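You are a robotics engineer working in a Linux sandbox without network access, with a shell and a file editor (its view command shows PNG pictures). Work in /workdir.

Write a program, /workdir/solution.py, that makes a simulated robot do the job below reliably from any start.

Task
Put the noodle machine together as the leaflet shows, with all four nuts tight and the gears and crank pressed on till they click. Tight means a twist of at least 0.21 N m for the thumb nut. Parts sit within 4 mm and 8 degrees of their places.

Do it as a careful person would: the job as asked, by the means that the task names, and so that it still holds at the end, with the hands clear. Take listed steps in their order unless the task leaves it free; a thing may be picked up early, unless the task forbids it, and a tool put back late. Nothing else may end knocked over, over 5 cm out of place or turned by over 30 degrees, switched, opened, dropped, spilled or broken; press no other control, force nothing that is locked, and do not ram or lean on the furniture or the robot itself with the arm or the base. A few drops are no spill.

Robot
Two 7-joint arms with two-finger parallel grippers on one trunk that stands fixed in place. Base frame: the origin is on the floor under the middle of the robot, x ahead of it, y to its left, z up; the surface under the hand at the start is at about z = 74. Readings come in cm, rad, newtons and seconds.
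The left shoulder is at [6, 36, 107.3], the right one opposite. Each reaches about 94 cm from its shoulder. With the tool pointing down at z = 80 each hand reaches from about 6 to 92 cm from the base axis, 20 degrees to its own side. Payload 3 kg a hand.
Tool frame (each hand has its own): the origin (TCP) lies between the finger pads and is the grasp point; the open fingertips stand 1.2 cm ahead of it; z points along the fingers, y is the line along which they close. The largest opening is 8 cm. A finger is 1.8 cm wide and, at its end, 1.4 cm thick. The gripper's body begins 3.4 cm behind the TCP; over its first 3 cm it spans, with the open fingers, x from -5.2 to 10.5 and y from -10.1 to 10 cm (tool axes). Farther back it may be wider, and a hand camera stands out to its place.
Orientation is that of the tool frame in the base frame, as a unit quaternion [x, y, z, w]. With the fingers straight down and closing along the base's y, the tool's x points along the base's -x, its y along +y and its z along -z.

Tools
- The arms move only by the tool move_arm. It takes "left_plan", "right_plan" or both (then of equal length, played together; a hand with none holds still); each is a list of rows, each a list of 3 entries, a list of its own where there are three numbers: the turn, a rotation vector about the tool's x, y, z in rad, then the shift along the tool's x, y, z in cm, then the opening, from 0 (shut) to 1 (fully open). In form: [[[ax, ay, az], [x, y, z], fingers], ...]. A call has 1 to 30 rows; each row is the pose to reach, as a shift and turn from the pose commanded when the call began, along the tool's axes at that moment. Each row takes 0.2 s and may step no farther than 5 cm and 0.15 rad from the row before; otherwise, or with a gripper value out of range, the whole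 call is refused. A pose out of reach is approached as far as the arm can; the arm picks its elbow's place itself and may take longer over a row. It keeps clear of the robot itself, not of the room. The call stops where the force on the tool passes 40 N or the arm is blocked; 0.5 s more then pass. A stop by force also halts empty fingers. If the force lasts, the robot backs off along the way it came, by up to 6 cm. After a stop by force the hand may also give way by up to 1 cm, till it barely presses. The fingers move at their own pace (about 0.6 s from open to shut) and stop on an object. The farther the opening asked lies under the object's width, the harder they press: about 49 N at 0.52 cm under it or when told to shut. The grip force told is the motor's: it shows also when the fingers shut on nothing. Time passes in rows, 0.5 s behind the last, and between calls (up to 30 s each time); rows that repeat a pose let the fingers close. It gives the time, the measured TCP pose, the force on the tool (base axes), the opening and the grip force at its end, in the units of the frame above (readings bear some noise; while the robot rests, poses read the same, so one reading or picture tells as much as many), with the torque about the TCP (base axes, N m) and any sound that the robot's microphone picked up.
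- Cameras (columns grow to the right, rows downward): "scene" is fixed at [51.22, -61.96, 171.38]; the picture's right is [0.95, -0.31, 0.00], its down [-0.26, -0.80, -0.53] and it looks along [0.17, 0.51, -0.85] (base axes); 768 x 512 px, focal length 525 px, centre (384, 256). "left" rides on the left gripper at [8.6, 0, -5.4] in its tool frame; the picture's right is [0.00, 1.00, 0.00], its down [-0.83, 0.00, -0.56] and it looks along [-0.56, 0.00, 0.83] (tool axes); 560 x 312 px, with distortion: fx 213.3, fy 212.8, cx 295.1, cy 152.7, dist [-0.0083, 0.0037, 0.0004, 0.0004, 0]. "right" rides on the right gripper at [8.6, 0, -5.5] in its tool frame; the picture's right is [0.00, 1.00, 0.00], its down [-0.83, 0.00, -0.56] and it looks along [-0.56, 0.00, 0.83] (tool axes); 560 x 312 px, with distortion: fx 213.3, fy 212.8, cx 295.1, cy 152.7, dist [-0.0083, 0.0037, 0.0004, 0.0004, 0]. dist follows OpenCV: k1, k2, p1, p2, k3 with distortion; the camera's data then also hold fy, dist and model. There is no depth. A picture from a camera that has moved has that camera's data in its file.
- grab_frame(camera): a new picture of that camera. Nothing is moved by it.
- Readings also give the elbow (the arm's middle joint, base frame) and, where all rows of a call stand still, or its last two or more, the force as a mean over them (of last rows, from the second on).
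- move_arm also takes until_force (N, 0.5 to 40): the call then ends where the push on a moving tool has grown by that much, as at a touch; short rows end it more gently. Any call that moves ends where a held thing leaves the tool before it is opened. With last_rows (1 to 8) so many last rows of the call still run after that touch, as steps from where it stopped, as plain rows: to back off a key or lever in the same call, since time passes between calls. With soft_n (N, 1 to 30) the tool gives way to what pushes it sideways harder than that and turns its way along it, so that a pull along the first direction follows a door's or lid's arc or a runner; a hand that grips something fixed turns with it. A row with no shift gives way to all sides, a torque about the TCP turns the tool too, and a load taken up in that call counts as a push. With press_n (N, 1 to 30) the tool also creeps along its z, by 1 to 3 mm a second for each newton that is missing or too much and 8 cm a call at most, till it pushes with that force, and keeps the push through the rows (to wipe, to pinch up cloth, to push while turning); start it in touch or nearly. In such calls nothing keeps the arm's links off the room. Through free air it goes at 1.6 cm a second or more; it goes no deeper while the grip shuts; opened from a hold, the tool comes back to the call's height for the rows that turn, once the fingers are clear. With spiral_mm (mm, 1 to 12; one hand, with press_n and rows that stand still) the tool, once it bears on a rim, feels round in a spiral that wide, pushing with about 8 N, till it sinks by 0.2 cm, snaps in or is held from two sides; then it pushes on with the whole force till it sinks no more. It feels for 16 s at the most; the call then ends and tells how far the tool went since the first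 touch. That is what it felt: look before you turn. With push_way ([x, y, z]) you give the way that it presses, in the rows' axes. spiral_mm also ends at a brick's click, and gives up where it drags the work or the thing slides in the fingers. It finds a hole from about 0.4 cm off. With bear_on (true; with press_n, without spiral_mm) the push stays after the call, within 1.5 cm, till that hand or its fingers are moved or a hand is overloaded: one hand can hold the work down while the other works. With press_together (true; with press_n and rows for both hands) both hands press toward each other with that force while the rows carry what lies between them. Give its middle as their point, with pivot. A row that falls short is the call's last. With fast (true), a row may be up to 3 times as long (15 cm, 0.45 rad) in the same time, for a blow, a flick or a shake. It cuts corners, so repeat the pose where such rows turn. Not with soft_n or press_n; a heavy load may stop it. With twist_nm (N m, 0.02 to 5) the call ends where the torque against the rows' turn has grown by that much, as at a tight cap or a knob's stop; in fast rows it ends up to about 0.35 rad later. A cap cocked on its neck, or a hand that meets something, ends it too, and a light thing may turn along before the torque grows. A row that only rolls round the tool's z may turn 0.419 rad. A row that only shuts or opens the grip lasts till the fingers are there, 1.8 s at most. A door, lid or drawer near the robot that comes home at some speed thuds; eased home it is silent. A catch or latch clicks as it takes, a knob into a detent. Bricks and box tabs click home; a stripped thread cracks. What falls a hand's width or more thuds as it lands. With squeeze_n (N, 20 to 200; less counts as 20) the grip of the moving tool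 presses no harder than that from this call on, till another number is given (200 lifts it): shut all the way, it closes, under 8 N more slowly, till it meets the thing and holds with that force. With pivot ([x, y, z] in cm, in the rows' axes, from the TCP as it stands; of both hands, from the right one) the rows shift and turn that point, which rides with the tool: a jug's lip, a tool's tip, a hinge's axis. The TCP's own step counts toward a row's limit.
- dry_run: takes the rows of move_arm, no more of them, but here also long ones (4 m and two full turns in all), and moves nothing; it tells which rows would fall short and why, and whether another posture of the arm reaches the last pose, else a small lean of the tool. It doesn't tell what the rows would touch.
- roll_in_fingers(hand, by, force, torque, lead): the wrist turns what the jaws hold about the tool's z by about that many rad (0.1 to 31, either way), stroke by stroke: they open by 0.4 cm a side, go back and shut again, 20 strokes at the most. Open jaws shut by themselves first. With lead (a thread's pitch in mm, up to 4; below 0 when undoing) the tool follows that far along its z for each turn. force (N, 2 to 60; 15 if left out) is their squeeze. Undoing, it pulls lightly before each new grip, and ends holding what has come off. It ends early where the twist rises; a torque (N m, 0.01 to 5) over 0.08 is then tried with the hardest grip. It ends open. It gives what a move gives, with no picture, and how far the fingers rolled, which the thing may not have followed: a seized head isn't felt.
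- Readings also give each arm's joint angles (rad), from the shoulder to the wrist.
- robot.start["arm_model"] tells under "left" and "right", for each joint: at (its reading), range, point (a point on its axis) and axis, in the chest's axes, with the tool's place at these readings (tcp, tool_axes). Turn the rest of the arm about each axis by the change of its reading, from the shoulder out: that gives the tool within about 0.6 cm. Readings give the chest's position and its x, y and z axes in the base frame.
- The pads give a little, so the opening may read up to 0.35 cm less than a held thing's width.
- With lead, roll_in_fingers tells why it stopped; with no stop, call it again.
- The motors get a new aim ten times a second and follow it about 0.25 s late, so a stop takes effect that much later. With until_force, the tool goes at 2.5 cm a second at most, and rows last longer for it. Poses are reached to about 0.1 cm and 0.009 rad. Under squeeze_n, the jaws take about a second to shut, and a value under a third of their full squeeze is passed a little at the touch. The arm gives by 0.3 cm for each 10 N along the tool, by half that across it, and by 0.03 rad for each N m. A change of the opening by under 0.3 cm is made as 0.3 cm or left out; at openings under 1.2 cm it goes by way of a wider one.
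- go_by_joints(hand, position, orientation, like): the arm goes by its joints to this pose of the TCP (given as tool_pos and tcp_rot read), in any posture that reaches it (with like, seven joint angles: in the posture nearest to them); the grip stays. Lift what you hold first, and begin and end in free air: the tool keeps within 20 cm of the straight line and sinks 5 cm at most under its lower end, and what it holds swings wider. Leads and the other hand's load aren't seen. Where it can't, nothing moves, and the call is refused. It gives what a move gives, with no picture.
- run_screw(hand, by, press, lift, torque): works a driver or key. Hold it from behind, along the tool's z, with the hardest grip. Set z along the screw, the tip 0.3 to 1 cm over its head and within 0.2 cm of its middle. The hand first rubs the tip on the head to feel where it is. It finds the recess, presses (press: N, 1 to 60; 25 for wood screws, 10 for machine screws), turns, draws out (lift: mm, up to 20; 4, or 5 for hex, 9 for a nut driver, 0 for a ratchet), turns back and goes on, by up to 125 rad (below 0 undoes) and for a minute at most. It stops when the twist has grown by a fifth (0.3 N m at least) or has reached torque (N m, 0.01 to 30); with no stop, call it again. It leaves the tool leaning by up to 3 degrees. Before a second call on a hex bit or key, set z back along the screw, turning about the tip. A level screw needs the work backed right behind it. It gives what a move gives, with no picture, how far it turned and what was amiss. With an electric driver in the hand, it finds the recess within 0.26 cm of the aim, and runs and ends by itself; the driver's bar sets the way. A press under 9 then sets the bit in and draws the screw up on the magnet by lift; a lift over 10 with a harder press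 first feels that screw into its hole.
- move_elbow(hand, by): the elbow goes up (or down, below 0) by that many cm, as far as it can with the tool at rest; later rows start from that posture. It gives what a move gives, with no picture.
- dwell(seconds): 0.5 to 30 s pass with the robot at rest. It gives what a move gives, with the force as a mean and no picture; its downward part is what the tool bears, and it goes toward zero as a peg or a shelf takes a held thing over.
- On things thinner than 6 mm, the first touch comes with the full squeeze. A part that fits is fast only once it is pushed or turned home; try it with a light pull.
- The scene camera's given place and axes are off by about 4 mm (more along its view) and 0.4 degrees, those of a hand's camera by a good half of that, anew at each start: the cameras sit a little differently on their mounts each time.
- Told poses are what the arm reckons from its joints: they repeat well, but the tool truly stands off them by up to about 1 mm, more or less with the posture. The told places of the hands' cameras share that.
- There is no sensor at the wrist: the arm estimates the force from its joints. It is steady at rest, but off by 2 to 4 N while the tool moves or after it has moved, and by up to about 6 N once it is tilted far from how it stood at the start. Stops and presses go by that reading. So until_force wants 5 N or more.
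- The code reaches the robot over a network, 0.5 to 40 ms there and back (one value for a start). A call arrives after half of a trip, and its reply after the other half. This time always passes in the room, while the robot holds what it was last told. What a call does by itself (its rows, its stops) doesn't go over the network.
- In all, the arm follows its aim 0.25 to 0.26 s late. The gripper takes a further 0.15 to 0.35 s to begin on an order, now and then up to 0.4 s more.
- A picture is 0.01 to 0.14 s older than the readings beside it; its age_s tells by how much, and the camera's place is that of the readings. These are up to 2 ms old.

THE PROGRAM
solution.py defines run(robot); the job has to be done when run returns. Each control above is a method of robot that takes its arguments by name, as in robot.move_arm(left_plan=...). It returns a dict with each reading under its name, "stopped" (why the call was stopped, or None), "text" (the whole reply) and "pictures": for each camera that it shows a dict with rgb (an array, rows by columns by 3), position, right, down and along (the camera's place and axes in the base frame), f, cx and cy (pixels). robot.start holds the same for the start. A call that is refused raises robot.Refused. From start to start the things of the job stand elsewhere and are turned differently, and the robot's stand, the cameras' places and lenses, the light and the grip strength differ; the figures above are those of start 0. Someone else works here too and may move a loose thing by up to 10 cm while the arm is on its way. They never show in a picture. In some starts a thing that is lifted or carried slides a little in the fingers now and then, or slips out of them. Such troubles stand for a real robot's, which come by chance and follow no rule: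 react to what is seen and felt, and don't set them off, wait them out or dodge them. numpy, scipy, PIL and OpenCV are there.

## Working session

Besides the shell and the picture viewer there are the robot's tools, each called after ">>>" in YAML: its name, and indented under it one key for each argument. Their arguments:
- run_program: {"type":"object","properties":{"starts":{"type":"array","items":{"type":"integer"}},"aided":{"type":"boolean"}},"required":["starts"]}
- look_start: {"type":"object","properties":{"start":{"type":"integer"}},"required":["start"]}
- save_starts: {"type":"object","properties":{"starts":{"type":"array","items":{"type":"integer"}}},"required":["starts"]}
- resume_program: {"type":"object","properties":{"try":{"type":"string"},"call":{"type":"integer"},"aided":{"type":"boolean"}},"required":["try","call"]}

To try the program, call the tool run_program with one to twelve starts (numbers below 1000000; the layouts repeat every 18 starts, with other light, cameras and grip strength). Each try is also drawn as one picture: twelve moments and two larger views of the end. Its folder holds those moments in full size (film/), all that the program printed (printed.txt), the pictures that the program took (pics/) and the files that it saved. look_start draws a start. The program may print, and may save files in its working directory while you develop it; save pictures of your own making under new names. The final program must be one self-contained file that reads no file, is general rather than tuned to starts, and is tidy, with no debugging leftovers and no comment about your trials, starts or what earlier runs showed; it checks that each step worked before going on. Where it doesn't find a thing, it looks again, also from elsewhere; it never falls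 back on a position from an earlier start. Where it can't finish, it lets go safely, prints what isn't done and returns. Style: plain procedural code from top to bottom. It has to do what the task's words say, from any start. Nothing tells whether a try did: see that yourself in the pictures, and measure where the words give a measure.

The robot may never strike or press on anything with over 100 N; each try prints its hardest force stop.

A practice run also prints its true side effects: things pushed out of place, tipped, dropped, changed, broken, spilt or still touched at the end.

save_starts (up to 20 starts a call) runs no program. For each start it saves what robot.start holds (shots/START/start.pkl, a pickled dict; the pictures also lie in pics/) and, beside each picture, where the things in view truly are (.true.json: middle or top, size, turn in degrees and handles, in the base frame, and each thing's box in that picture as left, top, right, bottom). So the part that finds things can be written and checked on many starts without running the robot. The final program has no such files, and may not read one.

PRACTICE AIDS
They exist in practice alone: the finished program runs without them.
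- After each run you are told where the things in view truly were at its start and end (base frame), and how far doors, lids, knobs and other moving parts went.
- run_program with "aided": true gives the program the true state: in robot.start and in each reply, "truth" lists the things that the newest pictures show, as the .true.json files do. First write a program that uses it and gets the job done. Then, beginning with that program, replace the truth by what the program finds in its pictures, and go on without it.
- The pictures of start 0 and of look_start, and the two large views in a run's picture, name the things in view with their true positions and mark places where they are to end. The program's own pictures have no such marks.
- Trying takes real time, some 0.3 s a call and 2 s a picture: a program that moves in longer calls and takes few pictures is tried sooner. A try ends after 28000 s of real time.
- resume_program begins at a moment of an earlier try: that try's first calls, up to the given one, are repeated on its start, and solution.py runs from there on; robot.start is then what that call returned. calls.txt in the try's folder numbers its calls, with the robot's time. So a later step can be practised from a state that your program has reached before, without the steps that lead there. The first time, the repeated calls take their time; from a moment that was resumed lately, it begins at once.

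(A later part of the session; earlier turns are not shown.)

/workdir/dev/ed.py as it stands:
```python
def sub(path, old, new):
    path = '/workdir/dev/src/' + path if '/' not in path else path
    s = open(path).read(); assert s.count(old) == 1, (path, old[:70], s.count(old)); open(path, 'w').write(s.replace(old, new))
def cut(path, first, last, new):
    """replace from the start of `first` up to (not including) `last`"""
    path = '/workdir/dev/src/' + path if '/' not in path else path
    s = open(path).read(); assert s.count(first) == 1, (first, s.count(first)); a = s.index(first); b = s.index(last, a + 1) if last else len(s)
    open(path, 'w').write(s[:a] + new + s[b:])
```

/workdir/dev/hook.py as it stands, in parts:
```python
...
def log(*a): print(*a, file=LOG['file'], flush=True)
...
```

>>> run_program:
  starts: [19,20,22,23,24,25]
  aided: true

```text
start 19: the program ran to its end; ended at 2592 s after 707 calls; force stops 9, the hardest at 45 N; side effects: nm gear1 is still touched; picture: runs/026_start19/film.png
truly, at the start (base frame, cm): grooved roller middle [59.3, 20.4, 76.6], turned 3.0 degrees; grooved roller middle [66.1, 20.7, 76.6], turned 3.0 degrees; smooth roller middle [72.9, 21.1, 77.0], turned 3.0 degrees; long drive roller middle [79.8, 20.3, 77.0], turned 3.0 degrees; short keeper middle [60.2, -17.8, 75.9], turned -106.0 degrees; short keeper middle [58.5, -30.9, 75.9], turned -103.0 degrees; long keeper middle [58.5, -25.4, 75.9], turned -82.0 degrees; long keeper middle [60.7, -37.4, 75.9], turned -99.0 degrees; top strap middle [87.1, 25.7, 75.6], turned -89.0 degrees; top strap middle [91.7, 25.8, 75.6], turned -89.0 degrees; feed chute middle [85.6, -27.5, 75.2], turned -121.0 degrees; thumb nut middle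 [66.7, -17.3, 74.8], turned -93.0 degrees; thumb nut middle [67.1, -24.9, 74.8], turned -81.0 degrees; thumb nut middle [67.7, -33.4, 74.8], turned -75.0 degrees; thumb nut middle [67.2, -39.7, 74.8], turned -97.0 degrees; small gear middle [73.4, -19.1, 75.1], turned -105.0 degrees
truly, at the end (base frame, cm): grooved roller middle [63.0, -3.9, 81.5], turned 180.0 degrees; grooved roller middle [66.6, -3.8, 81.5], turned 180.0 degrees; smooth roller middle [71.2, -3.8, 81.5], turned 180.0 degrees; long drive roller middle [75.8, -4.9, 81.5], turned 180.0 degrees; short keeper middle [64.8, -10.5, 84.0], turned 90.0 degrees; short keeper middle [64.9, 4.5, 84.0], turned -90.0 degrees; long keeper middle [73.5, 4.5, 84.0], turned -90.0 degrees; long keeper middle [73.5, -10.5, 84.0], turned -90.0 degrees; top strap middle [69.5, -10.5, 86.3], turned 1.0 degrees; top strap middle [69.5, 4.4, 86.3], turned 0.0 degrees; feed chute middle [85.6, -27.5, 75.2], turned -121.0 degrees; thumb nut middle [60.3, -10.5, 87.5], turned -43.0 degrees; thumb nut middle [60.3, 4.5, 87.5], turned -70.0 degrees; thumb nut middle [78.9, 4.5, 87.5], turned -37.0 degrees; thumb nut middle [78.9, -10.5, 87.5], turned -33.0 degrees; small gear middle [66.5, -15.6, 81.7], turned 180.0 degrees
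smooth roller: stopped in row 5 (left hand): the held thing left the tool; the commanded pose is now the measured one
red gear: the arm fell short
red gear: stopped in row 6 (right hand): the held thing left the tool; the commanded pose is now the measured one
a red gear is not to be found
FAILED red gear
black gear: the arm fell short
black gear: it is not where it was
a black gear is not to be found
FAILED black gear
small gear: the arm fell short
small gear: stopped in row 6 (right hand): the held thing left the tool; the commanded pose is now the measured one
a small gear is not to be found
small gear: it does not go into its seat
while making good: stopped in row 4 (right hand): the force on the tool passed its limit at 40 N (the readings are from after the stop); the commanded pose is now the measured one
while making good: stopped in row 7 (right hand): the force on the tool passed its limit at 40 N (the readings are from after the stop); the commanded pose is now the measured one
while making good: stopped in row 7 (right hand): the force on the tool passed its limit at 40 N (the readings are from after the stop); the commanded pose is now the measured one
small gear: it does not go into its seat
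while making good: stopped in row 6 (right hand): the force on the tool passed its limit at 45 N (the readings are from after the stop); the commanded pose is now the measured one
while making good: stopped in row 8 (right hand): the force on the tool passed its limit at 40 N (the readings are from after the stop); the commanded pose is now the measured one
while making good: stopped in row 9 (right hand): the force on the tool passed its limit at 40 N (the readings are from after the stop); the commanded pose is now the measured one
small gear: it does not go into its seat
while making good: stopped in row 5 (right hand): the force on the tool passed its limit at 40 N (the readings are from after the stop); the commanded pose is now the measured one
while making good: stopped in row 7 (right hand): the force on the tool passed its limit at 40 N (the readings are from after the stop); the commanded pose is now the measured one
while making good: stopped in row 7 (right hand): the force on the tool passed its limit at 40 N (the readings are from after the stop); the commanded pose is now the measured one

start 20: the program ran to its end; ended at 2513 s after 668 calls; force stops 11, the hardest at 44 N; side effects: nm gear1 is still touched; picture: runs/026_start20/film.png
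truly, at the start (base frame, cm): grooved roller middle [58.9, 24.5, 76.6], turned 5.0 degrees; grooved roller middle [65.6, 25.2, 76.6], turned 5.0 degrees; smooth roller middle [72.4, 25.8, 77.0], turned 5.0 degrees; long drive roller middle [79.3, 25.3, 77.0], turned 5.0 degrees; short keeper middle [57.6, -17.2, 75.9], turned -60.0 degrees; short keeper middle [60.8, -30.7, 75.9], turned -93.0 degrees; long keeper middle [60.5, -25.4, 75.9], turned -103.0 degrees; long keeper middle [59.7, -35.7, 75.9], turned -81.0 degrees; top strap middle [87.4, 20.4, 75.6], turned -94.0 degrees; top strap middle [92.0, 20.1, 75.6], turned -94.0 degrees; feed chute middle [86.8, -20.3, 75.2], turned -64.0 degrees; thumb nut middle [65.7, -18.2, 74.8], turned -93.0 degrees; thumb nut middle [73.9, -26.2, 74.8], turned -90.0 degrees; thumb nut middle [69.1, -29.5, 74.8], turned -75.0 degrees; thumb nut middle [68.1, -43.1, 74.8], turned -99.0 degrees; small gear middle [73.7, -19.3, 75.1], turned -70.0 degrees
truly, at the end (base frame, cm): grooved roller middle [66.7, -3.8, 81.5], turned 179.0 degrees; grooved roller middle [62.9, -4.1, 81.5], turned 180.0 degrees; smooth roller middle [71.2, -3.8, 81.5], turned 180.0 degrees; long drive roller middle [75.8, -4.9, 81.5], turned 0.0 degrees; short keeper middle [64.8, -10.5, 84.0], turned -91.0 degrees; short keeper middle [64.8, 4.5, 84.0], turned -90.0 degrees; long keeper middle [73.5, -10.5, 84.0], turned -90.0 degrees; long keeper middle [73.5, 4.5, 84.0], turned -90.0 degrees; top strap middle [69.6, -10.6, 86.3], turned 0.0 degrees; top strap middle [69.6, 4.4, 86.3], turned 0.0 degrees; feed chute middle [86.8, -20.3, 75.2], turned -64.0 degrees; thumb nut middle [60.3, -10.5, 87.5], turned -110.0 degrees; thumb nut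 middle [60.3, 4.5, 87.5], turned -79.0 degrees; thumb nut middle [78.9, 4.5, 87.5], turned -25.0 degrees; thumb nut middle [78.9, -10.5, 87.5], turned -33.0 degrees; small gear middle [66.5, -14.6, 81.5], turned -180.0 degrees
red gear: the arm fell short
red gear: it is not where it was
a red gear is not to be found
FAILED red gear
black gear: the arm fell short
black gear: it is not where it was
a black gear is not to be found
FAILED black gear
small gear: the arm fell short
small gear: stopped in row 5 (right hand): the force on the tool passed its limit at 40 N (the readings are from after the stop); the commanded pose is now the measured one
a small gear is not to be found
small gear: it does not go into its seat
while making good: stopped in row 4 (right hand): the force on the tool passed its limit at 40 N (the readings are from after the stop); the commanded pose is now the measured one
while making good: stopped in row 8 (right hand): the force on the tool passed its limit at 40 N (the readings are from after the stop); the commanded pose is now the measured one
while making good: stopped in row 8 (right hand): the force on the tool passed its limit at 40 N (the readings are from after the stop); the commanded pose is now the measured one
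small gear: it does not go into its seat
while making good: stopped in row 6 (right hand): the force on the tool passed its limit at 44 N (the readings are from after the stop); the commanded pose is now the measured one
while making good: stopped in row 8 (right hand): the force on the tool passed its limit at 40 N (the readings are from after the stop); the commanded pose is now the measured one
while making good: stopped in row 10 (right hand): the force on the tool passed its limit at 43 N (the readings are from after the stop); the commanded pose is now the measured one
small gear: it does not go into its seat
while making good: stopped in row 5 (right hand): the force on the tool passed its limit at 40 N (the readings are from after the stop); the commanded pose is now the measured one
while making good: stopped in row 8 (right hand): the force on the tool passed its limit at 40 N (the readings are from after the stop); the commanded pose is now the measured one
while making good: stopped in row 8 (right hand): the force on the tool passed its limit at 40 N (the readings are from after the stop); the commanded pose is now the measured one

start 22: the program ran to its end; ended at 2606 s after 707 calls; force stops 14, the hardest at 62 N; side effects: none; picture: runs/026_start22/film.png
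truly, at the start (base frame, cm): grooved roller middle [58.4, 25.4, 76.6], turned 8.0 degrees; grooved roller middle [65.1, 26.4, 76.6], turned 8.0 degrees; smooth roller middle [71.9, 27.4, 77.0], turned 8.0 degrees; long drive roller middle [78.7, 27.3, 77.0], turned 8.0 degrees; short keeper middle [57.7, -18.6, 75.9], turned -83.0 degrees; short keeper middle [60.9, -31.5, 75.9], turned -78.0 degrees; long keeper middle [59.1, -24.6, 75.9], turned -104.0 degrees; long keeper middle [59.2, -36.4, 75.9], turned -89.0 degrees; top strap middle [87.0, 19.8, 75.6], turned -95.0 degrees; top strap middle [91.6, 19.4, 75.6], turned -95.0 degrees; feed chute middle [91.8, -26.6, 75.2], turned -55.0 degrees; thumb nut middle [66.9, -17.3, 74.8], turned -87.0 degrees; thumb nut middle [74.0, -26.7, 74.8], turned -110.0 degrees; thumb nut middle [67.3, -31.4, 74.8], turned -91.0 degrees; thumb nut middle [61.6, -43.2, 74.8], turned -108.0 degrees; small gear middle [73.1, -17.1, 75.1], turned -83.0 degrees
truly, at the end (base frame, cm): grooved roller middle [66.7, -3.8, 81.5], turned 0.0 degrees; grooved roller middle [63.0, -4.0, 81.5], turned 180.0 degrees; smooth roller middle [71.2, -3.8, 81.5], turned 0.0 degrees; long drive roller middle [75.8, -4.9, 81.5], turned 180.0 degrees; short keeper middle [64.8, -10.6, 84.0], turned -90.0 degrees; short keeper middle [64.8, 4.5, 84.0], turned -90.0 degrees; long keeper middle [73.5, -10.6, 84.0], turned -90.0 degrees; long keeper middle [73.5, 4.4, 84.0], turned -90.0 degrees; top strap middle [69.6, -10.5, 86.3], turned 0.0 degrees; top strap middle [69.6, 4.5, 86.3], turned 0.0 degrees; feed chute middle [91.8, -26.6, 75.2], turned -55.0 degrees; thumb nut middle [60.3, -10.5, 87.5], turned -120.0 degrees; thumb nut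 middle [60.3, 4.5, 87.5], turned -92.0 degrees; thumb nut middle [78.9, -10.5, 87.5], turned -29.0 degrees; small gear middle [73.6, -17.8, 75.1], turned 42.0 degrees; small gear middle [66.7, -12.4, 81.5], turned 180.0 degrees
at 40 N (the readings are from after the stop); the commanded pose is now the measured one
while making good: stopped in row 7 (right hand): the force on the tool passed its limit at 40 N (the readings are from after the stop); the commanded pose is now the measured one
while making good: stopped in row 7 (right hand): the force on the tool passed its limit at 40 N (the readings are from after the stop); the commanded pose is now the measured one
small gear: it does not go into its seat
while making good: stopped in row 7 (right hand): the force on the tool passed its limit at 40 N (the readings are from after the stop); the commanded pose is now the measured one
while making good: stopped in row 8 (right hand): the force on the tool passed its limit at 40 N (the readings are from after the stop); the commanded pose is now the measured one
while making good: stopped in row 8 (right hand): the force on the tool passed its limit at 40 N (the readings are from after the stop); the commanded pose is now the measured one
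small gear: it does not go into its seat
while making good: stopped in row 7 (right hand): the force on the tool passed its limit at 40 N (the readings are from after the stop); the commanded pose is now the measured one
while making good: stopped in row 9 (right hand): the force on the tool passed its limit at 54 N (the readings are from after the stop); the commanded pose is now the measured one
while making good: stopped in row 10 (right hand): the force on the tool passed its limit at 55 N (the readings are from after the stop); the commanded pose is now the measured one
small gear: stopped in row 3 (right hand): the force on the tool passed its limit at 46 N (the readings are from after the stop); the commanded pose is now the measured one
while making good: stopped in row 3 (right hand): the force on the tool passed its limit at 62 N (the readings are from after the stop); the commanded pose is now the measured one
while making good: stopped in row 3 (right hand): the force on the tool passed its limit at 45 N (the readings are from after the stop); the commanded pose is now the measured one
while making good: stopped in row 3 (right hand): the force on the tool passed its limit at 57 N (the readings are from after the stop); the commanded pose is now the measured one
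small gear: stopped in row 3 (right hand): the force on the tool passed its limit at 46 N (the readings are from after the stop); the commanded pose is now the measured one

start 23: the program ran to its end; ended at 2187 s after 590 calls; force stops 9, the hardest at 66 N; side effects: nm nut1 on the floor; picture: runs/026_start23/film.png
truly, at the start (base frame, cm): grooved roller middle [59.0, 25.7, 76.6], turned 8.0 degrees; grooved roller middle [65.7, 26.7, 76.6], turned 8.0 degrees; smooth roller middle [72.4, 27.6, 77.0], turned 8.0 degrees; long drive roller middle [79.3, 27.4, 77.0], turned 8.0 degrees; short keeper middle [56.6, -18.8, 75.9], turned -87.0 degrees; short keeper middle [57.7, -29.6, 75.9], turned -84.0 degrees; long keeper middle [58.2, -24.0, 75.9], turned -87.0 degrees; long keeper middle [60.7, -35.4, 75.9], turned -116.0 degrees; top strap middle [88.3, 20.9, 75.6], turned -103.0 degrees; top strap middle [92.7, 19.9, 75.6], turned -103.0 degrees; feed chute middle [82.3, -31.8, 75.2], turned -95.0 degrees; thumb nut middle [64.1, -16.5, 74.8], turned -73.0 degrees; thumb nut middle [72.1, -25.7, 74.8], turned -101.0 degrees; thumb nut middle [67.2, -30.1, 74.8], turned -90.0 degrees; thumb nut middle [67.0, -41.9, 74.8], turned -101.0 degrees; small gear middle [74.6, -19.7, 75.1], turned -108.0 degrees
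truly, at the end (base frame, cm): grooved roller middle [66.6, -3.8, 81.5], turned 0.0 degrees; grooved roller middle [62.9, -3.8, 81.5], turned 180.0 degrees; smooth roller middle [71.2, -3.8, 81.5], turned -180.0 degrees; long drive roller middle [75.8, -4.9, 81.5], turned 0.0 degrees; short keeper middle [64.8, -10.5, 84.0], turned -90.0 degrees; short keeper middle [64.8, 4.5, 84.0], turned -90.0 degrees; long keeper middle [73.5, 4.5, 84.0], turned -90.0 degrees; long keeper middle [73.5, -10.5, 84.0], turned -90.0 degrees; top strap middle [69.8, -10.8, 87.9], turned 1.0 degrees; top strap middle [69.5, 4.4, 86.3], turned 0.0 degrees; feed chute middle [82.2, -3.0, 85.2], turned -90.0 degrees; thumb nut middle [78.9, -10.5, 87.2], turned -67.0 degrees; thumb nut middle [78.9, 4.5, 87.6], turned 23.0 degrees; thumb nut middle [60.3, 4.5, 87.6], turned 27.0 degrees; small gear middle [62.9, -12.4, 81.5], turned 0.0 degrees; small gear middle [66.7, -12.4, 81.5], turned -180.0 degrees
smooth roller: stopped in row 4 (left hand): the held thing left the tool; the commanded pose is now the measured one
grooved roller: it does not go into its seat
nut: stopped in row 7 (right hand): the held thing left the tool; the commanded pose is now the measured one
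CRASH red gear
small gear: the arm fell short
small gear: stopped in row 4 (right hand): the force on the tool passed its limit at 43 N (the readings are from after the stop); the commanded pose is now the measured one
while making good: stopped in row 2 (right hand): the force on the tool passed its limit at 62 N (the readings are from after the stop); the commanded pose is now the measured one
while making good: stopped in row 2 (right hand): the force on the tool passed its limit at 59 N (the readings are from after the stop); the commanded pose is now the measured one
while making good: stopped in row 2 (right hand): the force on the tool passed its limit at 44 N (the readings are from after the stop); the commanded pose is now the measured one
small gear: stopped in row 2 (right hand): the force on the tool passed its limit at 47 N (the readings are from after the stop); the commanded pose is now the measured one
small gear: stopped in row 8 (right hand): the force on the tool passed its limit at 43 N (the readings are from after the stop); the commanded pose is now the measured one
a small gear is not to be found
FAILED small gear
crank: the arm fell short
crank: stopped in row 6 (right hand): the held thing left the tool; the commanded pose is now the measured one
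a crank is not to be found
FAILED crank

start 24: the program ran to its end; ended at 1682 s after 639 calls; force stops 6, the hardest at 40 N; side effects: none; picture: runs/026_start24/film.png
truly, at the start (base frame, cm): grooved roller middle [57.2, 30.2, 76.6], turned -1.0 degrees; grooved roller middle [64.0, 30.0, 76.6], turned -1.0 degrees; smooth roller middle [70.8, 29.9, 77.0], turned -1.0 degrees; long drive roller middle [77.5, 28.7, 77.0], turned -1.0 degrees; short keeper middle [59.5, -17.9, 75.9], turned -77.0 degrees; short keeper middle [60.8, -28.2, 75.9], turned -74.0 degrees; long keeper middle [60.6, -23.0, 75.9], turned -91.0 degrees; long keeper middle [57.3, -34.1, 75.9], turned -90.0 degrees; top strap middle [85.9, 16.6, 75.6], turned -81.0 degrees; top strap middle [90.5, 17.3, 75.6], turned -81.0 degrees; feed chute middle [89.1, -21.8, 75.2], turned -110.0 degrees; thumb nut middle [69.2, -18.8, 74.8], turned -98.0 degrees; thumb nut middle [69.6, -26.5, 74.8], turned -90.0 degrees; thumb nut middle [67.1, -35.8, 74.8], turned -102.0 degrees; thumb nut middle [69.4, -44.2, 74.8], turned -121.0 degrees; small gear middle [76.8, -20.6, 75.1], turned -98.0 degrees
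truly, at the end (base frame, cm): grooved roller middle [63.0, -4.0, 81.5], turned 180.0 degrees; grooved roller middle [66.6, -4.0, 81.5], turned 180.0 degrees; smooth roller middle [71.2, -3.8, 81.5], turned 180.0 degrees; long drive roller middle [75.8, -5.0, 82.5], turned -23.0 degrees; short keeper middle [64.8, -10.6, 84.0], turned 90.0 degrees; short keeper middle [64.8, 4.5, 84.0], turned -90.0 degrees; long keeper middle [73.5, 4.5, 84.1], turned 90.0 degrees; long keeper middle [68.0, -40.3, 75.0], turned 24.0 degrees; top strap middle [70.0, -8.0, 84.7], turned -15.0 degrees; top strap middle [69.5, 4.5, 86.9], turned 0.0 degrees; feed chute middle [82.2, -3.0, 85.2], turned -90.0 degrees; thumb nut middle [69.2, -18.8, 74.8], turned -98.0 degrees; thumb nut middle [67.6, -34.8, 74.8], turned -85.0 degrees; thumb nut middle [70.2, -44.9, 74.8], turned -149.0 degrees; small gear middle [66.6, -12.6, 81.5], turned 180.0 degrees; small gear middle [70.1, -14.9, 75.1], turned -102.0 degrees
thing on the way down
nut: the fingers met something on the way down
nut: the fingers met something on the way down
nut: the fingers met something on the way down
FAILED nut
nut: the fingers met something on the way down
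nut: the fingers met something on the way down
nut: the fingers met something on the way down
nut: the fingers met something on the way down
nut: the fingers met something on the way down
nut: the fingers met something on the way down
nut: the fingers met something on the way down
nut: the fingers met something on the way down
FAILED nut
nut: the fingers met something on the way down
nut: the fingers met something on the way down
nut: the fingers met something on the way down
while making good: stopped in row 1 (right hand): the force on the tool passed its limit at 40 N (the readings are from after the stop); the commanded pose is now the measured one
nut: the fingers met something on the way down
nut: the fingers met something on the way down
nut: the fingers met something on the way down
nut: the fingers met something on the way down
while making good: stopped in row 2 (right hand): the force on the tool passed its limit at 40 N (the readings are from after the stop); the commanded pose is now the measured one
nut: the fingers met something on the way down
FAILED nut
red gear: the arm fell short
red gear: it is not where it was
a red gear is not to be found
FAILED red gear
black gear: the arm fell short
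black gear: it is not where it was
a black gear is not to be found
FAILED black gear
small gear: the arm fell short
small gear: the arm fell short
while making good: stopped in row 3 (right hand): the force on the tool passed its limit at 40 N (the readings are from after the stop); the commanded pose is now the measured one
small gear: the arm fell short
small gear: the arm fell short
while making good: stopped in row 2 (right hand): the force on the tool passed its limit at 40 N (the readings are from after the stop); the commanded pose is now the measured one
while making good: stopped in row 3 (right hand): the held thing left the tool; the commanded pose is now the measured one
a small gear is not to be found
small gear: there is no way to take it
FAILED small gear
small gear: there is no way to take it
FAILED small gear
crank: the arm fell short
crank: the arm fell short
while making good: stopped in row 3 (right hand): the held thing left the tool; the commanded pose is now the measured one
a crank is not to be found
FAILED crank

start 25: the program ran to its end; ended at 2445 s after 712 calls; force stops 6, the hardest at 56 N; side effects: none; picture: runs/026_start25/film.png
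truly, at the start (base frame, cm): grooved roller middle [59.0, 21.4, 76.6], turned 6.0 degrees; grooved roller middle [65.7, 22.2, 76.6], turned 6.0 degrees; smooth roller middle [72.5, 22.9, 77.0], turned 6.0 degrees; long drive roller middle [79.4, 22.6, 77.0], turned 6.0 degrees; short keeper middle [58.7, -17.3, 75.9], turned -66.0 degrees; short keeper middle [60.0, -31.1, 75.9], turned -100.0 degrees; long keeper middle [57.9, -25.1, 75.9], turned -97.0 degrees; long keeper middle [59.9, -35.9, 75.9], turned -85.0 degrees; top strap middle [88.4, 21.7, 75.6], turned -83.0 degrees; top strap middle [93.0, 22.3, 75.6], turned -83.0 degrees; feed chute middle [90.8, -23.6, 75.2], turned -110.0 degrees; thumb nut middle [68.6, -17.1, 74.8], turned -64.0 degrees; thumb nut middle [67.6, -29.6, 74.8], turned -117.0 degrees; thumb nut middle [70.0, -23.3, 74.8], turned -97.0 degrees; thumb nut middle [65.1, -45.7, 74.8], turned -73.0 degrees; small gear middle [80.3, -17.6, 75.1], turned -119.0 degrees
truly, at the end (base frame, cm): grooved roller middle [63.0, -4.0, 81.5], turned 180.0 degrees; grooved roller middle [66.7, -3.8, 81.5], turned 180.0 degrees; smooth roller middle [71.2, -3.8, 81.5], turned 180.0 degrees; long drive roller middle [75.7, -4.9, 81.5], turned 180.0 degrees; short keeper middle [64.8, -10.5, 84.0], turned -91.0 degrees; short keeper middle [64.8, 4.5, 84.0], turned -90.0 degrees; long keeper middle [73.5, -10.5, 84.0], turned -90.0 degrees; long keeper middle [73.5, 4.4, 84.0], turned -90.0 degrees; top strap middle [69.6, -10.6, 86.3], turned 0.0 degrees; top strap middle [93.0, 22.3, 75.6], turned -83.0 degrees; feed chute middle [82.3, -3.0, 85.2], turned -90.0 degrees; thumb nut middle [60.3, -10.5, 87.5], turned -84.0 degrees; thumb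 nut middle [78.9, 4.5, 87.5], turned -102.0 degrees; thumb nut middle [60.3, 4.5, 87.5], turned -82.0 degrees; thumb nut middle [78.9, -10.5, 87.5], turned -35.0 degrees; small gear middle [85.1, -15.4, 75.1], turned 34.0 degrees
t hand): the held thing left the tool; the commanded pose is now the measured one
strap: it is not where it was
strap: the arm fell short
strap: the arm fell short
strap: the arm fell short
strap: the arm fell short
strap: the arm fell short
strap: the arm fell short
strap: the arm fell short
FAILED strap
nut: stopped in row 4 (right hand): the held thing left the tool; the commanded pose is now the measured one
nut: stopped in row 6 (right hand): the held thing left the tool; the commanded pose is now the measured one
red gear: the arm fell short
red gear: stopped in row 6 (right hand): the held thing left the tool; the commanded pose is now the measured one
a red gear is not to be found
FAILED red gear
black gear: the arm fell short
black gear: it is not where it was
a black gear is not to be found
FAILED black gear
small gear: it is not where it was
small gear: the arm fell short
small gear: stopped in row 6 (right hand): the held thing left the tool; the commanded pose is now the measured one
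a small gear is not to be found
small gear: it does not go into its seat
while making good: stopped in row 5 (right hand): the force on the tool passed its limit at 40 N (the readings are from after the stop); the commanded pose is now the measured one
while making good: stopped in row 9 (right hand): the force on the tool passed its limit at 54 N (the readings are from after the stop); the commanded pose is now the measured one
while making good: stopped in row 10 (right hand): the force on the tool passed its limit at 52 N (the readings are from after the stop); the commanded pose is now the measured one
small gear: it does not go into its seat
while making good: stopped in row 7 (right hand): the force on the tool passed its limit at 56 N (the readings are from after the stop); the commanded pose is now the measured one
while making good: stopped in row 10 (right hand): the force on the tool passed its limit at 50 N (the readings are from after the stop); the commanded pose is now the measured one
while making good: stopped in row 10 (right hand): the force on the tool passed its limit at 56 N (the readings are from after the stop); the commanded pose is now the measured one
small gear: there is no way to take it
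FAILED small gear
small gear: there is no way to take it
FAILED small gear
crank: the arm fell short
crank: stopped in row 5 (right hand): the held thing left the tool; the commanded pose is now the measured one
a crank is not to be found
FAILED crank
```

```bash
cd /workdir/dev
cat > lg.sh <<'EOF'
#!/bin/sh
# lg.sh RUN from to : compact log
sed -e 's/the commanded pose is now the measured one//; s/(the readings are from after the stop)//; s/the force on the tool passed its limit at/FORCE/; s/stopped in row/row/; s/the held thing left the tool/LEFT/; s/ hand)//; s/  */ /g; s/\[ /[/g; s/ \]/]/g' /workdir/runs/$1/log.txt | sed -n "/$2/,/$3/p" | cut -c1-${4:-170}
EOF
sh lg.sh 026_start20 "state 10 " "state 14 " | grep -E "turned|seat|short|held|plan|relay|PRINT|gripped|roll_in" | head -70
```

```text
[209 471s] relay nut right 0.3 [58. -20. 75.73 -90. 155.88 0.] w 2.35 
[215 501s] gripped 39.4 [-0.05 -0.03 -0.01 0.13 -0.3 -0.22] w 2.73 
[218 506s] held nut 0.64 [-0. 0. 0. 0. 0.02 0.] w 2.73 p34
[223 515s] plan nut left 0.3 [58. -20. 75.73 109.58 142.8 -0.] w 3.83 
[230 533s] gripped 38.7 [0.07 0.02 -0.03 0.51 -0.09 -0.29] w 2.65 
[234 541s] held nut 0.56 [-0. -0. -0.03 0. 0.65 -0.] w 2.65 p36
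[236 544s] short 0.09 [0.08 0.02 -0.09 0.04 0.42 0.01] w 2.65 
 [240] roll_in_fingers [78.88 4.44 88.82] [0.5 -0.2 -0.4] 4.17 fingers rolled: 8.325 | strokes: 9
[240 623s] turned 12 0.08 None 1.60 [0. 0.01 0.16 0.12 -0.06 -5.73] w 4.17 
 [242] roll_in_fingers [78.94 4.47 88.71] [0.9 0.5 0.3] 4.17 fingers rolled: 12.008 | strokes: 5
[242 673s] turned 12 0.08 None -1.08 [-0.07 0.02 0.13 -1.12 -0.51 148.04] w 4.17 
 [245] roll_in_fingers [79.08 4.23 88.39] [0.7 -0.4 -0.6] 4.17 fingers rolled: 12.008 | strokes: 6
[245 730s] turned 12 0.08 None -1.09 [-0.13 -0.26 0.26 0.29 0.49 148.55] w 4.17 
[248 733s] seat nut 0.80 [-0.01 -0.04 0.06 -0.78 -0.43 0.] w 4.17 p37
[248 733s] plan nut right 0.3 [73.87 -26.13 75.73 -89.98 155.89 -0.] w 4.17 
[255 752s] gripped 38.9 [-0.02 0.01 -0.02 -0.18 -0.35 -0.11] w 2.73 
[259 759s] held nut 0.67 [-0. 0. 0.02 0.01 0.3 -0.] w 2.73 p39
[261 762s] short -0.01 [-0.02 0. 0.01 -0.14 -0. 0.07] w 2.73 
 [265] roll_in_fingers [60.3 4.5 88.63] [0.1 0.1 1.9] 4.25 fingers rolled: 12.008 | strokes: 5
[265 818s] turned 12 0.08 None -1.08 [0.01 0. 0.44 0.85 0.09 147.47] w 4.25 
 [268] roll_in_fingers [60.27 4.52 88.64] [0.9 -0.6 0.9] 4.25 fingers rolled: 12.008 | strokes: 5
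[268 875s] turned 12 0.08 None -1.10 [-0.02 -0.01 0.24 0.35 1.22 148.03] w 4.25 
 [271] roll_in_fingers [60.33 4.53 88.56] [1.9 0.2 1.5] 4.25 fingers rolled: 12.008 | strokes: 7
[271 940s] turned 12 0.08 None -1.06 [0.04 -0.03 0.13 -0.27 -0.26 147.12] w 4.25 
[274 944s] seat nut 0.85 [0.01 -0.02 0.04 -0.85 -0.53 -0.] w 3.95 p40
[274 944s] plan nut right 0.0 [68.08 -43.05 75.73 46.49 -173.89 0.01] w 3.95 
[279 956s] gripped 38.6 [-0.03 0.01 -0. 0.1 0.04 -0.08] w 2.67 
[283 963s] held nut 0.58 [-0. 0. -0.04 -0. 0.16 -0.] w 2.67 p42
[285 967s] short 0.02 [0.01 0. -0.02 0.29 0.41 -0.05] w 2.67 
 [289] roll_in_fingers [78.94 -10.48 88.52] [1.1 -1.2 0.] 4.17 fingers rolled: 11.746 | strokes: 8
[289 1039s] turned 12 0.08 None -0.83 [0.03 -0.03 0.53 0.13 -0.31 133.75] w 4.17 
 [292] roll_in_fingers [78.9 -10.5 88.72] [1.3 -0.7 0.1] 4.22 fingers rolled: 12.008 | strokes: 5
[292 1095s] turned 12 0.08 None -1.08 [0.01 0.01 0.14 -0.03 0.82 147.56] w 4.22 
 [295] roll_in_fingers [78.86 -10.48 88.45] [0.6 2.2 1.4] 4.22 fingers rolled: 12.008 | strokes: 5
[295 1152s] turned 12 0.08 None -1.08 [-0.03 0.01 0.22 0.34 0.4 147.79] w 4.22 
[298 1156s] seat nut 0.79 [0.03 -0.01 0.06 -0.93 -0.4 -0.] w 3.92 p43
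[298 1156s] relay nut right 0.9 [68. -24. 75.81 -61.68 148.9 10.88] w 3.92 
[303 1180s] gripped 39.5 [0.01 0.01 -0.01 -0.04 0.09 -0.24] w 2.65 
[306 1184s] held nut 0.72 [-0.07 0. 0. -0.01 0.18 0.] w 2.65 p45
[311 1194s] plan nut right 0.0 [68. -24. 75.73 -90. 155.88 0.] w 3.75 
[316 1204s] gripped 38.5 [0.02 0.04 0.04 -0.1 -0.04 0.16] w 2.73 
[319 1210s] held nut 0.65 [-0. -0. -0.11 0. 0.16 0.] w 2.73 p47
[321 1213s] short 0.03 [0.04 -0.02 -0.03 0.08 0.32 -0.25] w 2.73 
 [325] roll_in_fingers [60.32 -10.5 88.9] [0.2 1.2 0.] 4.2 fingers rolled: 12.008 | strokes: 5
[325 1270s] turned 12 0.08 None -1.07 [0.05 0.01 0.17 0.33 -1. 147.82] w 4.2 
 [328] roll_in_fingers [60.27 -10.49 88.73] [2.1 0.6 0.9] 4.17 fingers rolled: 12.008 | strokes: 7
[328 1337s] turned 12 0.08 None -1.05 [0. 0.02 0.15 -0.75 -0.92 146.57] w 4.17 
 [331] roll_in_fingers [60.21 -10.52 88.48] [1.1 0. 0.9] 4.17 fingers rolled: 12.008 | strokes: 7
[331 1399s] turned 12 0.08 None -1.06 [-0.04 0.07 0.21 -0.06 -0.6 146.68] w 4.17 
[334 1402s] seat nut 0.81 [-0.01 -0.04 0.07 -0.96 -0.14 -0.] w 4.17 p48
 [338] roll_in_fingers [60.31 -10.53 88.49] [1.6 0.2 0.5] 4.17 fingers rolled: 1.117 | strokes: 3 | stopped: the twist at the wrist rose to the torque asked for
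[338 1428s] turned 12 0.08 the twist at the wrist rose to the torque asked for -0.13 [0.05 0.04 0. 0.12 -0.25 93.83] w 4.17 
 [342] roll_in_fingers [78.87 -10.51 88.48] [0.4 2.4 1.6] 4.2 fingers rolled: 0.838 | strokes: 2 | stopped: the twist at the wrist rose to the torque asked for
[342 1452s] turned 12 0.08 the twist at the wrist rose to the torque asked for 1.69 [-0.01 0.03 0. 0.09 -0.09 -11.05] w 4.2 
 [346] roll_in_fingers [60.27 -10.5 88.56] [0.1 0.8 1.1] 4.17 fingers rolled: 0.035 | strokes: 2 | stopped: the twist at the wrist rose to the torque asked for
[346 1471s] turned 12 0.32 the twist at the wrist rose to the torque asked for 1.31 [0.01 0.03 -0.08 0.15 0.14 11.11] w 4.17 
 [350] roll_in_fingers [78.82 -10.48 88.47] [0.9 0.2 -1.2] 4.17 fingers rolled: 1.763 | strokes: 4 | stopped: the twist at the wrist rose to the torque asked for
[350 1504s] turned 12 0.32 the twist at the wrist rose to the torque asked for 1.70 [-0.07 0.03 -0. 0.18 -0.23 -11.5] w 4.17 
 [356] roll_in_fingers [78.91 4.4 88.4] [0.4 0.4 0.3] 4.17 fingers rolled: 4.294 | strokes: 6 | stopped: the twist at the wrist rose to the torque asked for
[356 1557s] turned 12 0.08 the twist at the wrist rose to the torque asked for 0.11 [-0.02 -0.04 0.06 0.09 -0.17 79.59] w 4.17 
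 [362] roll_in_fingers [60.29 4.52 88.49] [0.2 1.1 -0.4] 4.22 fingers rolled: 1.326 | strokes: 3 | stopped: the twist at the wrist rose to the torque asked for
[362 1589s] turned 12 0.08 the twist at the wrist rose to the torque asked for 0.20 [-0. -0.01 0.01 0.25 -0.23 74.62] w 4.22 
 [368] roll_in_fingers [78.88 4.43 88.46] [1. 0.1 0.] 4.28 fingers rolled: 0.367 | strokes: 2 | stopped: the twist at the wrist rose to the torque asked for
[368 1616s] turned 12 0.32 the twist at the wrist rose to the torque asked for 1.03 [0. -0. -0.07 -0.01 -0.08 26.87] w 4.28 
 [374] roll_in_fingers [60.3 4.5 88.44] [0.9 1.4 -0.4] 4.17 fingers rolled: 0.192 | strokes: 2 | stopped: the twist at the wrist rose to the torque asked for
[374 1645s] turned 12 0.32 the twist at the wrist rose to the torque asked for 1.13 [0.01 0. 0.04 -0.22 0.07 20.98] w 4.17 
```

```bash
cd /workdir/dev; sh lg.sh 026_start20 "state 14 " "zzzz" 230| grep -v "search" | head -64
```

```text
== state 14 at call 375 cpu 93
[375 1646s] plan red gear right 1.0 [81.58 -49.86 76.33 -44.46 164.4 3.9] w 4.17 
[378 1654s] close red gear 0.70 [-0. -0.01 0. -0. 0. -0.02] w 3.08 p49
[381 1661s] gripped 39.4 [-0.02 0.01 0.02 0.11 -0.08 -0.01] w 2.0 
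[385 1670s] held red gear 0.65 [0.05 0.01 -0.01 -0. -0.1 0.] w 2.0 p50
[387 1676s] short 0.18 [-0.03 0.03 -0.17 0.08 0.07 0.17] w 2.0 
[388 1678s] pressed 15 [75.88 -13.69 81.49 -62.1 -97.4 -87.97] w 2.0 
[389 1680s] pressed 23 [75.88 -13.67 81.49 -62.23 -97.37 -87.94] w 2.0 
 [390] move_arm [75.87 -13.55 81.5] [-11.2 -28.8 8.2] 2.0 heard: snap
[390 1682s] pressed 30 [75.87 -13.55 81.5 -62.45 -97.48 -88.04] w 2.0 
PRINT red gear: the arm fell short
[393 1687s] plan red gear right 1.6 [75.77 -13.54 81.52 -61.79 -97.47 -88.14] w 2.6 
[395 1690s] close red gear 0.44 [-0.02 -0.02 0.06 0.91 -0.51 0.] w 3.1 p51
PRINT red gear: it is not where it was
PRINT a red gear is not to be found
PRINT FAILED red gear
== state 14 at call 416 cpu 97
[416 1728s] plan black gear right 1.4 [73.98 -39.86 76.33 -44.23 164.46 3.87] w 7.97 
[419 1737s] close black gear 0.66 [0.02 -0.07 0. -0.01 -0.01 0.] w 3.15 p61
[422 1744s] gripped 39.1 [-0.06 0.04 -0.04 0.16 -0.05 -0.3] w 2.0 
[426 1753s] held black gear 0.50 [0.09 -0. 0.03 -0.01 0.17 0.] w 2.0 p62
[428 1758s] short 0.15 [-0.03 0.03 -0.15 -0.02 -0.28 -0.08] w 2.0 
[429 1760s] pressed 15 [71.26 -13.72 81.48 -62.39 -97.94 -88.17] w 2.0 
[430 1762s] pressed 23 [71.31 -13.68 81.48 -62.55 -97.95 -88.03] w 2.0 
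 [431] move_arm [71.27 -13.54 81.49] [-9.4 -28.3 9.1] 2.0 heard: snap
[431 1764s] pressed 30 [71.27 -13.54 81.49 -62.73 -97.99 -88.07] w 2.0 
PRINT black gear: the arm fell short
[434 1770s] plan black gear right 1.7 [71.17 -13.54 81.53 -61.79 -97.47 -88.14] w 2.6 
[436 1773s] close black gear 0.23 [0.02 0.05 0.05 0.61 -0.36 0.] w 3.1 p63
PRINT black gear: it is not where it was
PRINT a black gear is not to be found
PRINT FAILED black gear
== state 14 at call 457 cpu 101
[457 1810s] plan small gear right 1.3 [78.52 -33.48 76.33 -65.38 157.65 5.72] w 7.97 
[460 1819s] close small gear 0.67 [0.05 -0.04 -0.01 -0.01 0.01 0.01] w 3.1 p73
[463 1826s] gripped 39.1 [-0.07 0.03 -0.08 -0.08 0.01 0.07] w 2.0 
[467 1835s] held small gear 0.59 [-0.1 -0. 0.14 0.02 0.4 -0.] w 2.0 p74
[469 1840s] short 0.08 [-0.11 -0.05 -0.06 -0.1 -0.08 0.04] w 2.0 
[470 1842s] pressed 15 [66.73 -13.71 81.5 -62.91 -97.88 -88.26] w 2.0 
[471 1844s] pressed 23 [66.74 -13.67 81.48 -63.22 -97.89 -88.27] w 2.0 
 [472] move_arm [66.72 -13.55 81.5] [-7.4 -30.2 2.3] 2.0 heard: snap
[472 1846s] pressed 30 [66.72 -13.55 81.5 -63.12 -98.12 -88.03] w 2.0 
PRINT small gear: the arm fell short
[475 1852s] plan small gear right 1.6 [66.62 -13.54 81.53 -61.79 -97.47 -88.14] w 2.6 
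[477 1856s] close small gear 0.53 [0.02 0.02 0.06 0.29 -0.15 0.] w 3.1 p75
[480 1864s] gripped 38.8 [-0. 0.06 0.02 0.01 -0.14 0.12] w 2.0 
 [481] move_arm [65.88 -13.52 83.51] [0.8 4.9 1.9] 0.0 row 5 (right: FORCE 40 N ; 
PRINT small gear: row 5 (right: FORCE 40 N ; 
PRINT a small gear is not to be found
[502 1905s] plan small gear right 1.9 [73.66 -19.22 76.43 -145.55 84.08 25.67] w 7.97 
[506 1916s] close small gear 0.63 [0.1 -0.13 0.02 0.01 -0. 0.01] w 3.15 p85
[510 1926s] gripped 39.5 [-0.03 0.04 0.02 0.08 -0.2 -0.23] w 2.0 
[515 1938s] held small gear 0.71 [-0.2 0. 0.09 -0.05 1.02 0.01] w 2.0 p86
[517 1941s] short 2.18 [-0.64 0.01 -2.09 -0.04 -0.16 0.23] w 2.0 
 [518] move_arm [66.42 -15.74 81.74] [3.1 -4.7 -2.5] 2.0 the right tool went since the first touch: [-0.14, 0.06, 0.09]
[518 1958s] spiral 2.12 [-0.52 -0.06 -2.05 0.3 -0.37 1.47] w 2.0 
[520 1960s] held small gear 0.58 [-0.07 0. -0.03 -0.03 0.89 0.01] w 2.0 p87
[522 1963s] short 2.17 [-0.69 0.01 -2.06 -0.07 0.31 -0.09] w 2.0 
 [523] move_arm [66.35 -15.72 81.66] [3.3 -2.9 2.1] 2.0 the right tool went since the first touch: [-0.15, 0.01, -0.13]
[523 1980s] spiral 2.14 [-0.65 -0.16 -2.04 -0.16 -0.47 1.1] w 2.0 
[525 1982s] held small gear 0.59 [0.06 -0.01 0.01 0.05 15.9 -0.02] w 2.0 p88
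[527 1986s] short 2.37 [-1.26 0.01 -2.01 0.05 0. 0.09] w 2.0 
 [528] move_arm [66.52 -15.9 81.93] [-3.6 -5.4 3.6] 2.0 the right tool went since the first touch: [-0.02, 0.1, 0.08]
[528 2003s] spiral 2.28 [-1.18 0.06 -1.95 0.52 -0.04 0.82] w 2.0 
```

```bash
cd /workdir/dev; for s in 19 20 22 23 24 25; do echo "#### $s $(grep -m1 gripped ../runs/026_start$s/log.txt | awk '{print $4}')"; sh lg.sh 026_start$s "state 0 " "plan red gear" 200 | grep -E "LEFT|PRINT|spotted|gripped|Error|spiral" | awk '/gripped/{g=$1 $2; n++; next} /LEFT/ && !/PRINT/{print "  (carry " n ", gripped " g ")" $0; next} !/LEFT/{print}' | uniq -c | head -22| cut -c6-170; done
```

```text
#### 19 37.0
 1   (carry 2, gripped [63155s]) [64] move_arm [72.77 21.92 80.47] [1.5 0.4 -0.7] 3.36 row 5 (left: LEFT; 
 1 [72 171s] spotted smooth roller 0.53 [72.97 22. 76.89 90.03 2.19 2.17] w 8.01 
 1 [199 466s] spiral -0.02 [0.01 0.02 0.02 0.4 0.27 -1.19] w 2.07 
#### 20 38.8
 1 [144 338s] spiral -0.03 [0.02 0.01 0.03 0.2 -0.83 0.57] w 2.08 
 1 [201 460s] spiral 1.06 [-0.04 0.04 -1.06 -0.3 -0.01 -0.25] w 1.85 
#### 22 35.4
 1 PRINT grooved roller: it does not go into its seat
 1 [170 376s] spiral 0.07 [0.04 -0.01 -0.07 0.09 0.39 -0.01] w 2.09 
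 1 [185 408s] spiral 0.06 [0.12 -0.04 -0.06 -0.37 -0.53 -0.15] w 2.07 
#### 23 44.0
 1   (carry 2, gripped [63155s]) [65] move_arm [72.38 28.45 86.27] [-0.7 -0.4 0.5] 2.3 row 4 (left: LEFT; 
 1 [72 172s] spotted smooth roller 0.74 [72.48 28.49 76.97 90.09 6.12 6.09] w 7.96 
 1 PRINT grooved roller: it does not go into its seat
 1 [201 460s] spiral -0.00 [0.03 -0.02 -0. -0.31 -0.98 -1.08] w 2.09 
 1 [257 580s] spiral 0.10 [0.02 0.03 -0.1 -0.39 1.38 -0.28] w 1.83 
 1   (carry 18, gripped [3751323s]) [377] move_arm [68.12 -24.01 90.82] [-0.3 -1.9 -0.2] 0.0 heard: thud | row 7 (right: LEFT; 
 1 [384 1340s] spotted nut 0.70 [61.53 -22.65 73.96 0. -0. -0.06] w 7.96 
 1 [396 1368s] spiral -0.69 [0.37 0.01 0.69 -0.12 -0.41 -0.02] w 2.65 
 1 PRINT CRASH red gear
 1 PRINT small gear: the arm fell short
 1 PRINT small gear: row 4 (right: FORCE 43 N ; 
 1 PRINT while making good: row 2 (right: FORCE 62 N ; 
 1 PRINT while making good: row 2 (right: FORCE 59 N ; 
 1 PRINT while making good: row 2 (right: FORCE 44 N ; 
 1 PRINT small gear: row 2 (right: FORCE 47 N ; 
 1 PRINT small gear: row 8 (right: FORCE 43 N ; 
 1 PRINT a small gear is not to be found
 1 PRINT FAILED small gear
 1 PRINT crank: the arm fell short
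 1   (carry 25, gripped [5512106s]) [552] move_arm [75.88 -15.79 84.7] [1.7 -2.6 1.6] 0.0 row 6 (right: LEFT; 
 1 PRINT a crank is not to be found
 1 PRINT FAILED crank
#### 24 42.2
 1   (carry 1, gripped [48121s]) [49] move_arm [77.58 30.77 80.47] [-0.7 -0.5 -1.2] 3.2 row 6 (left: LEFT; 
 1 [57 138s] spotted drive roller 0.64 [77.62 30.94 76.95 90.45 -0.34 -0.34] w 7.96 
 1 [131 323s] spiral -0.01 [0.02 0.02 0.01 -0.17 -0.37 0.01] w 2.08 
 1   (carry 7, gripped [140341s]) [141] move_arm [57.31 -34.04 80.3] [0. 0.2 -0.6] 0.0 row 5 (right: LEFT; 
 1 [148 355s] spotted long keeper 0.66 [57.26 -34.04 74.07 0. -0.01 -0.41] w 7.98 
 1   (carry 8, gripped [153368s]) [155] move_arm [57.22 -34.09 85.8] [-0.2 -1.2 -0.1] 0.0 row 3 (right: LEFT; 
 1 PRINT a long keeper is not to be found
 1 PRINT FAILED long keeper
 1 PRINT strap: the fingers met something on the way down
 1 PRINT strap: it cannot be taken as planned
 1 PRINT nut: it is not where it was
 1 [269 620s] spotted nut 0.79 [70.24 -44.87 74.07 -0. -0. -0.] w 8.01 
 7 PRINT nut: the fingers met something on the way down
 1 PRINT FAILED nut
 8 PRINT nut: the fingers met something on the way down
 1 PRINT FAILED nut
 3 PRINT nut: the fingers met something on the way down
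 1 PRINT while making good: row 1 (right: FORCE 40 N ; 
 4 PRINT nut: the fingers met something on the way down
 1 PRINT while making good: row 2 (right: FORCE 40 N ; 
 1 PRINT nut: the fingers met something on the way down
 1 PRINT FAILED nut
#### 25 34.6
 1   (carry 1, gripped [48123s]) [50] move_arm [78.97 24.67 90.44] [-0.3 0.6 -0.2] 0.82 row 6 (left: LEFT; 
 1 [57 141s] spotted drive roller 0.60 [79.05 24.96 76.99 90.29 5. 4.97] w 7.97 
 1 [148 344s] spiral 0.07 [0.1 -0.05 -0.07 -0.22 -0.66 -0.4] w 2.08 
 1 [163 379s] spiral 0.04 [-0.01 -0.01 -0.04 0.35 0.82 0.5] w 2.08 
 1 [194 446s] spiral 0.02 [-0.18 0.04 -0.02 -0.49 -0.26 0.06] w 1.84 
 1 PRINT strap: it is not where it was
 7 PRINT strap: the arm fell short
 1 PRINT FAILED strap
 1   (carry 14, gripped [287950s]) [289] move_arm [65.08 -45.69 84.76] [-1.7 -0.2 -1.1] 0.0 row 4 (right: LEFT; 
 1 [296 966s] spotted nut 0.81 [65.02 -45.67 74. -0. -0. 0.02] w 8.0 
 1   (carry 15, gripped [301980s]) [302] move_arm [64.98 -45.7 78.68] [-1.6 0.2 -0.4] 0.0 row 6 (right: LEFT; 
 1 [309 994s] spotted nut 0.81 [64.68 -45.39 74. -0. -0. -0.] w 8.0 
```

```bash
cd /workdir/dev; sh lg.sh 026_start22 "state 3 " "state 4 " 150 | head -34; echo; sh lg.sh 026_start23 "state 3 " "state 4 " 150 | grep -E "short|held|plan" | head -8; echo; sh lg.sh 026_start25 "state 9 " "FAILED" 190 | head -24
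```

```text
== state 3 at call 86 cpu 44
[86 203s] plan grooved roller left 2.9 [64.92 28.4 76.84 117.7 135.68 -0.49] w 4.05 
[88 210s] close grooved roller 0.65 [-0.16 0.02 0.06 -0.11 0.37 0.] w 4.53 p10
[91 218s] gripped 35.9 [-0.02 -0.01 0.04 0.14 0.04 -0.43] w 3.54 
[95 225s] held grooved roller 0.57 [-0.05 0. 0.25 0.01 8.08 0.12] w 3.54 p11
[97 230s] short 2.02 [-0.26 1.23 -1.58 -0.45 -0.12 -0.56] w 3.54 
[99 232s] held grooved roller 0.65 [-0.06 -0.02 0.13 -0.01 2.11 -0.36] w 3.54 p12
[101 237s] short 1.83 [-0.28 1.16 -1.39 -0.29 0.09 -1.1] w 3.56 
[103 239s] held grooved roller 0.67 [-0.03 -0.02 0.06 -0.02 1.62 -0.36] w 3.56 p13
[105 243s] short 2.48 [-0.57 1.39 -1.98 -0.18 0.05 -0.28] w 3.54 
[107 245s] held grooved roller 0.63 [-0.03 0. 0.08 0. 0.26 0.03] w 3.54 p14
[109 249s] short 1.90 [-0.38 1.04 -1.54 -0.14 -0.62 -0.29] w 3.54 
[111 252s] held grooved roller 0.65 [-0. 0. 0.01 0.01 0.87 0.12] w 3.54 p15
[113 256s] short 2.18 [-0.5 1.3 -1.68 -0.29 -0.13 -0.02] w 3.54 
[115 258s] held grooved roller 0.65 [-0.01 0.01 0.04 0.02 0.8 0.19] w 3.54 p16
[117 263s] short 1.98 [-0.5 1.1 -1.58 -0.1 0.07 -0.38] w 3.54 
PRINT grooved roller: it does not go into its seat
[121 271s] held grooved roller 0.57 [-0.03 -0. 0.01 -0.01 1.11 -0.07] w 3.54 p17
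[126 280s] plan grooved roller left 2.9 [64.76 28.31 76.86 117.2 136. -0.6] w 4.55 
[128 287s] close grooved roller 0.64 [-0.03 0.03 -0.06 0.01 0.11 0.] w 4.55 p18
[131 295s] gripped 35.4 [-0.01 0.01 0.01 -0.12 0.26 -0.15] w 3.54 
[135 302s] held grooved roller 0.64 [0.07 -0.01 -0.12 0.01 0.57 0.39] w 3.54 p19
[137 308s] short 0.03 [-0.01 0.03 -0.01 0.02 -0. -0.21] w 3.54 
[141 313s] seat grooved roller 0.60 [0.06 -0.02 -0.03 0.13 0.1 0.] w 4.05 p20
== state 4 at call 141 cpu 56

[142 324s] plan grooved roller left 3.0 [65.53 28.58 76.89 118.48 135.18 -0.31] w 4.06 
[152 349s] held grooved roller 0.61 [-0.15 -0. -0.09 0.01 3.12 0.07] w 3.54 p24
[154 354s] short -0.03 [0.01 -0.02 0.03 -0.1 -0.04 0.23] w 3.54 

== state 9 at call 198 cpu 73
[201 460s] close strap 0.44 [0.26 0.97 0.02 -0.02 -0.02 0.59] w 7.97 p33
PRINT strap: it is not where it was
 [204] move_arm [79.35 24.49 96.76] [-0.3 -0.7 0.6] 7.97 left hand out of reach, approached as far as the arm can: row 14 (row 14: the arm is stretched; short by 0.7 cm and 0.0 rad)
PRINT strap: the arm fell short
 [206] move_arm [79.3 24.37 96.92] [-1.3 -1.1 0.] 7.97 left hand out of reach, approached as far as the arm can: row 5 (row 5: the arm is stretched; short by 0.6 cm and 0.0 rad)
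PRINT strap: the arm fell short
 [208] move_arm [79.13 24.44 96.74] [0.6 -1.1 1.] 7.97 left hand out of reach, approached as far as the arm can: row 5 (row 5: the arm is stretched; short by 0.9 cm and 0.0 rad)
PRINT strap: the arm fell short
 [210] move_arm [79.28 24.45 96.81] [-0.4 -0.8 1.2] 7.97 left hand out of reach, approached as far as the arm can: row 5 (row 5: the arm is stretched; short by 0.6 cm and 0.0 rad)
PRINT strap: the arm fell short
 [212] move_arm [79.33 24.49 96.72] [0.3 -1.8 0.9] 7.97 left hand out of reach, approached as far as the arm can: row 5 (row 5: the arm is stretched; short by 0.6 cm and 0.0 rad)
PRINT strap: the arm fell short
 [214] move_arm [79.36 24.43 96.79] [0.6 -0.2 0.7] 7.97 left hand out of reach, approached as far as the arm can: row 5 (row 5: the arm is stretched; short by 0.7 cm and 0.0 rad)
PRINT strap: the arm fell short
 [216] move_arm [79.36 24.49 96.82] [0.1 -0.4 0.3] 7.97 left hand out of reach, approached as far as the arm can: row 5 (row 5: the arm is stretched; short by 0.7 cm and 0.0 rad)
PRINT strap: the arm fell short
PRINT FAILED strap
== state 9 at call 217 cpu 74
[217 491s] relay nut right 0.3 [58. -20. 75.7 -90. 155.88 0.] w 7.97 
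[220 518s] close nut 0.75 [0.02 0.03 -0. 0.01 -0.01 0.01] w 3.78 p34
[223 525s] gripped 34.9 [-0.03 -0.01 0.03 0.3 -0.11 0.24] w 2.68 
[226 529s] held nut 0.66 [-0. 0. -0.07 0. 0.07 0.] w 2.68 p35
[231 539s] plan nut left 0.3 [58. -20. 75.7 109.58 142.8 -0.] w 3.77 
```

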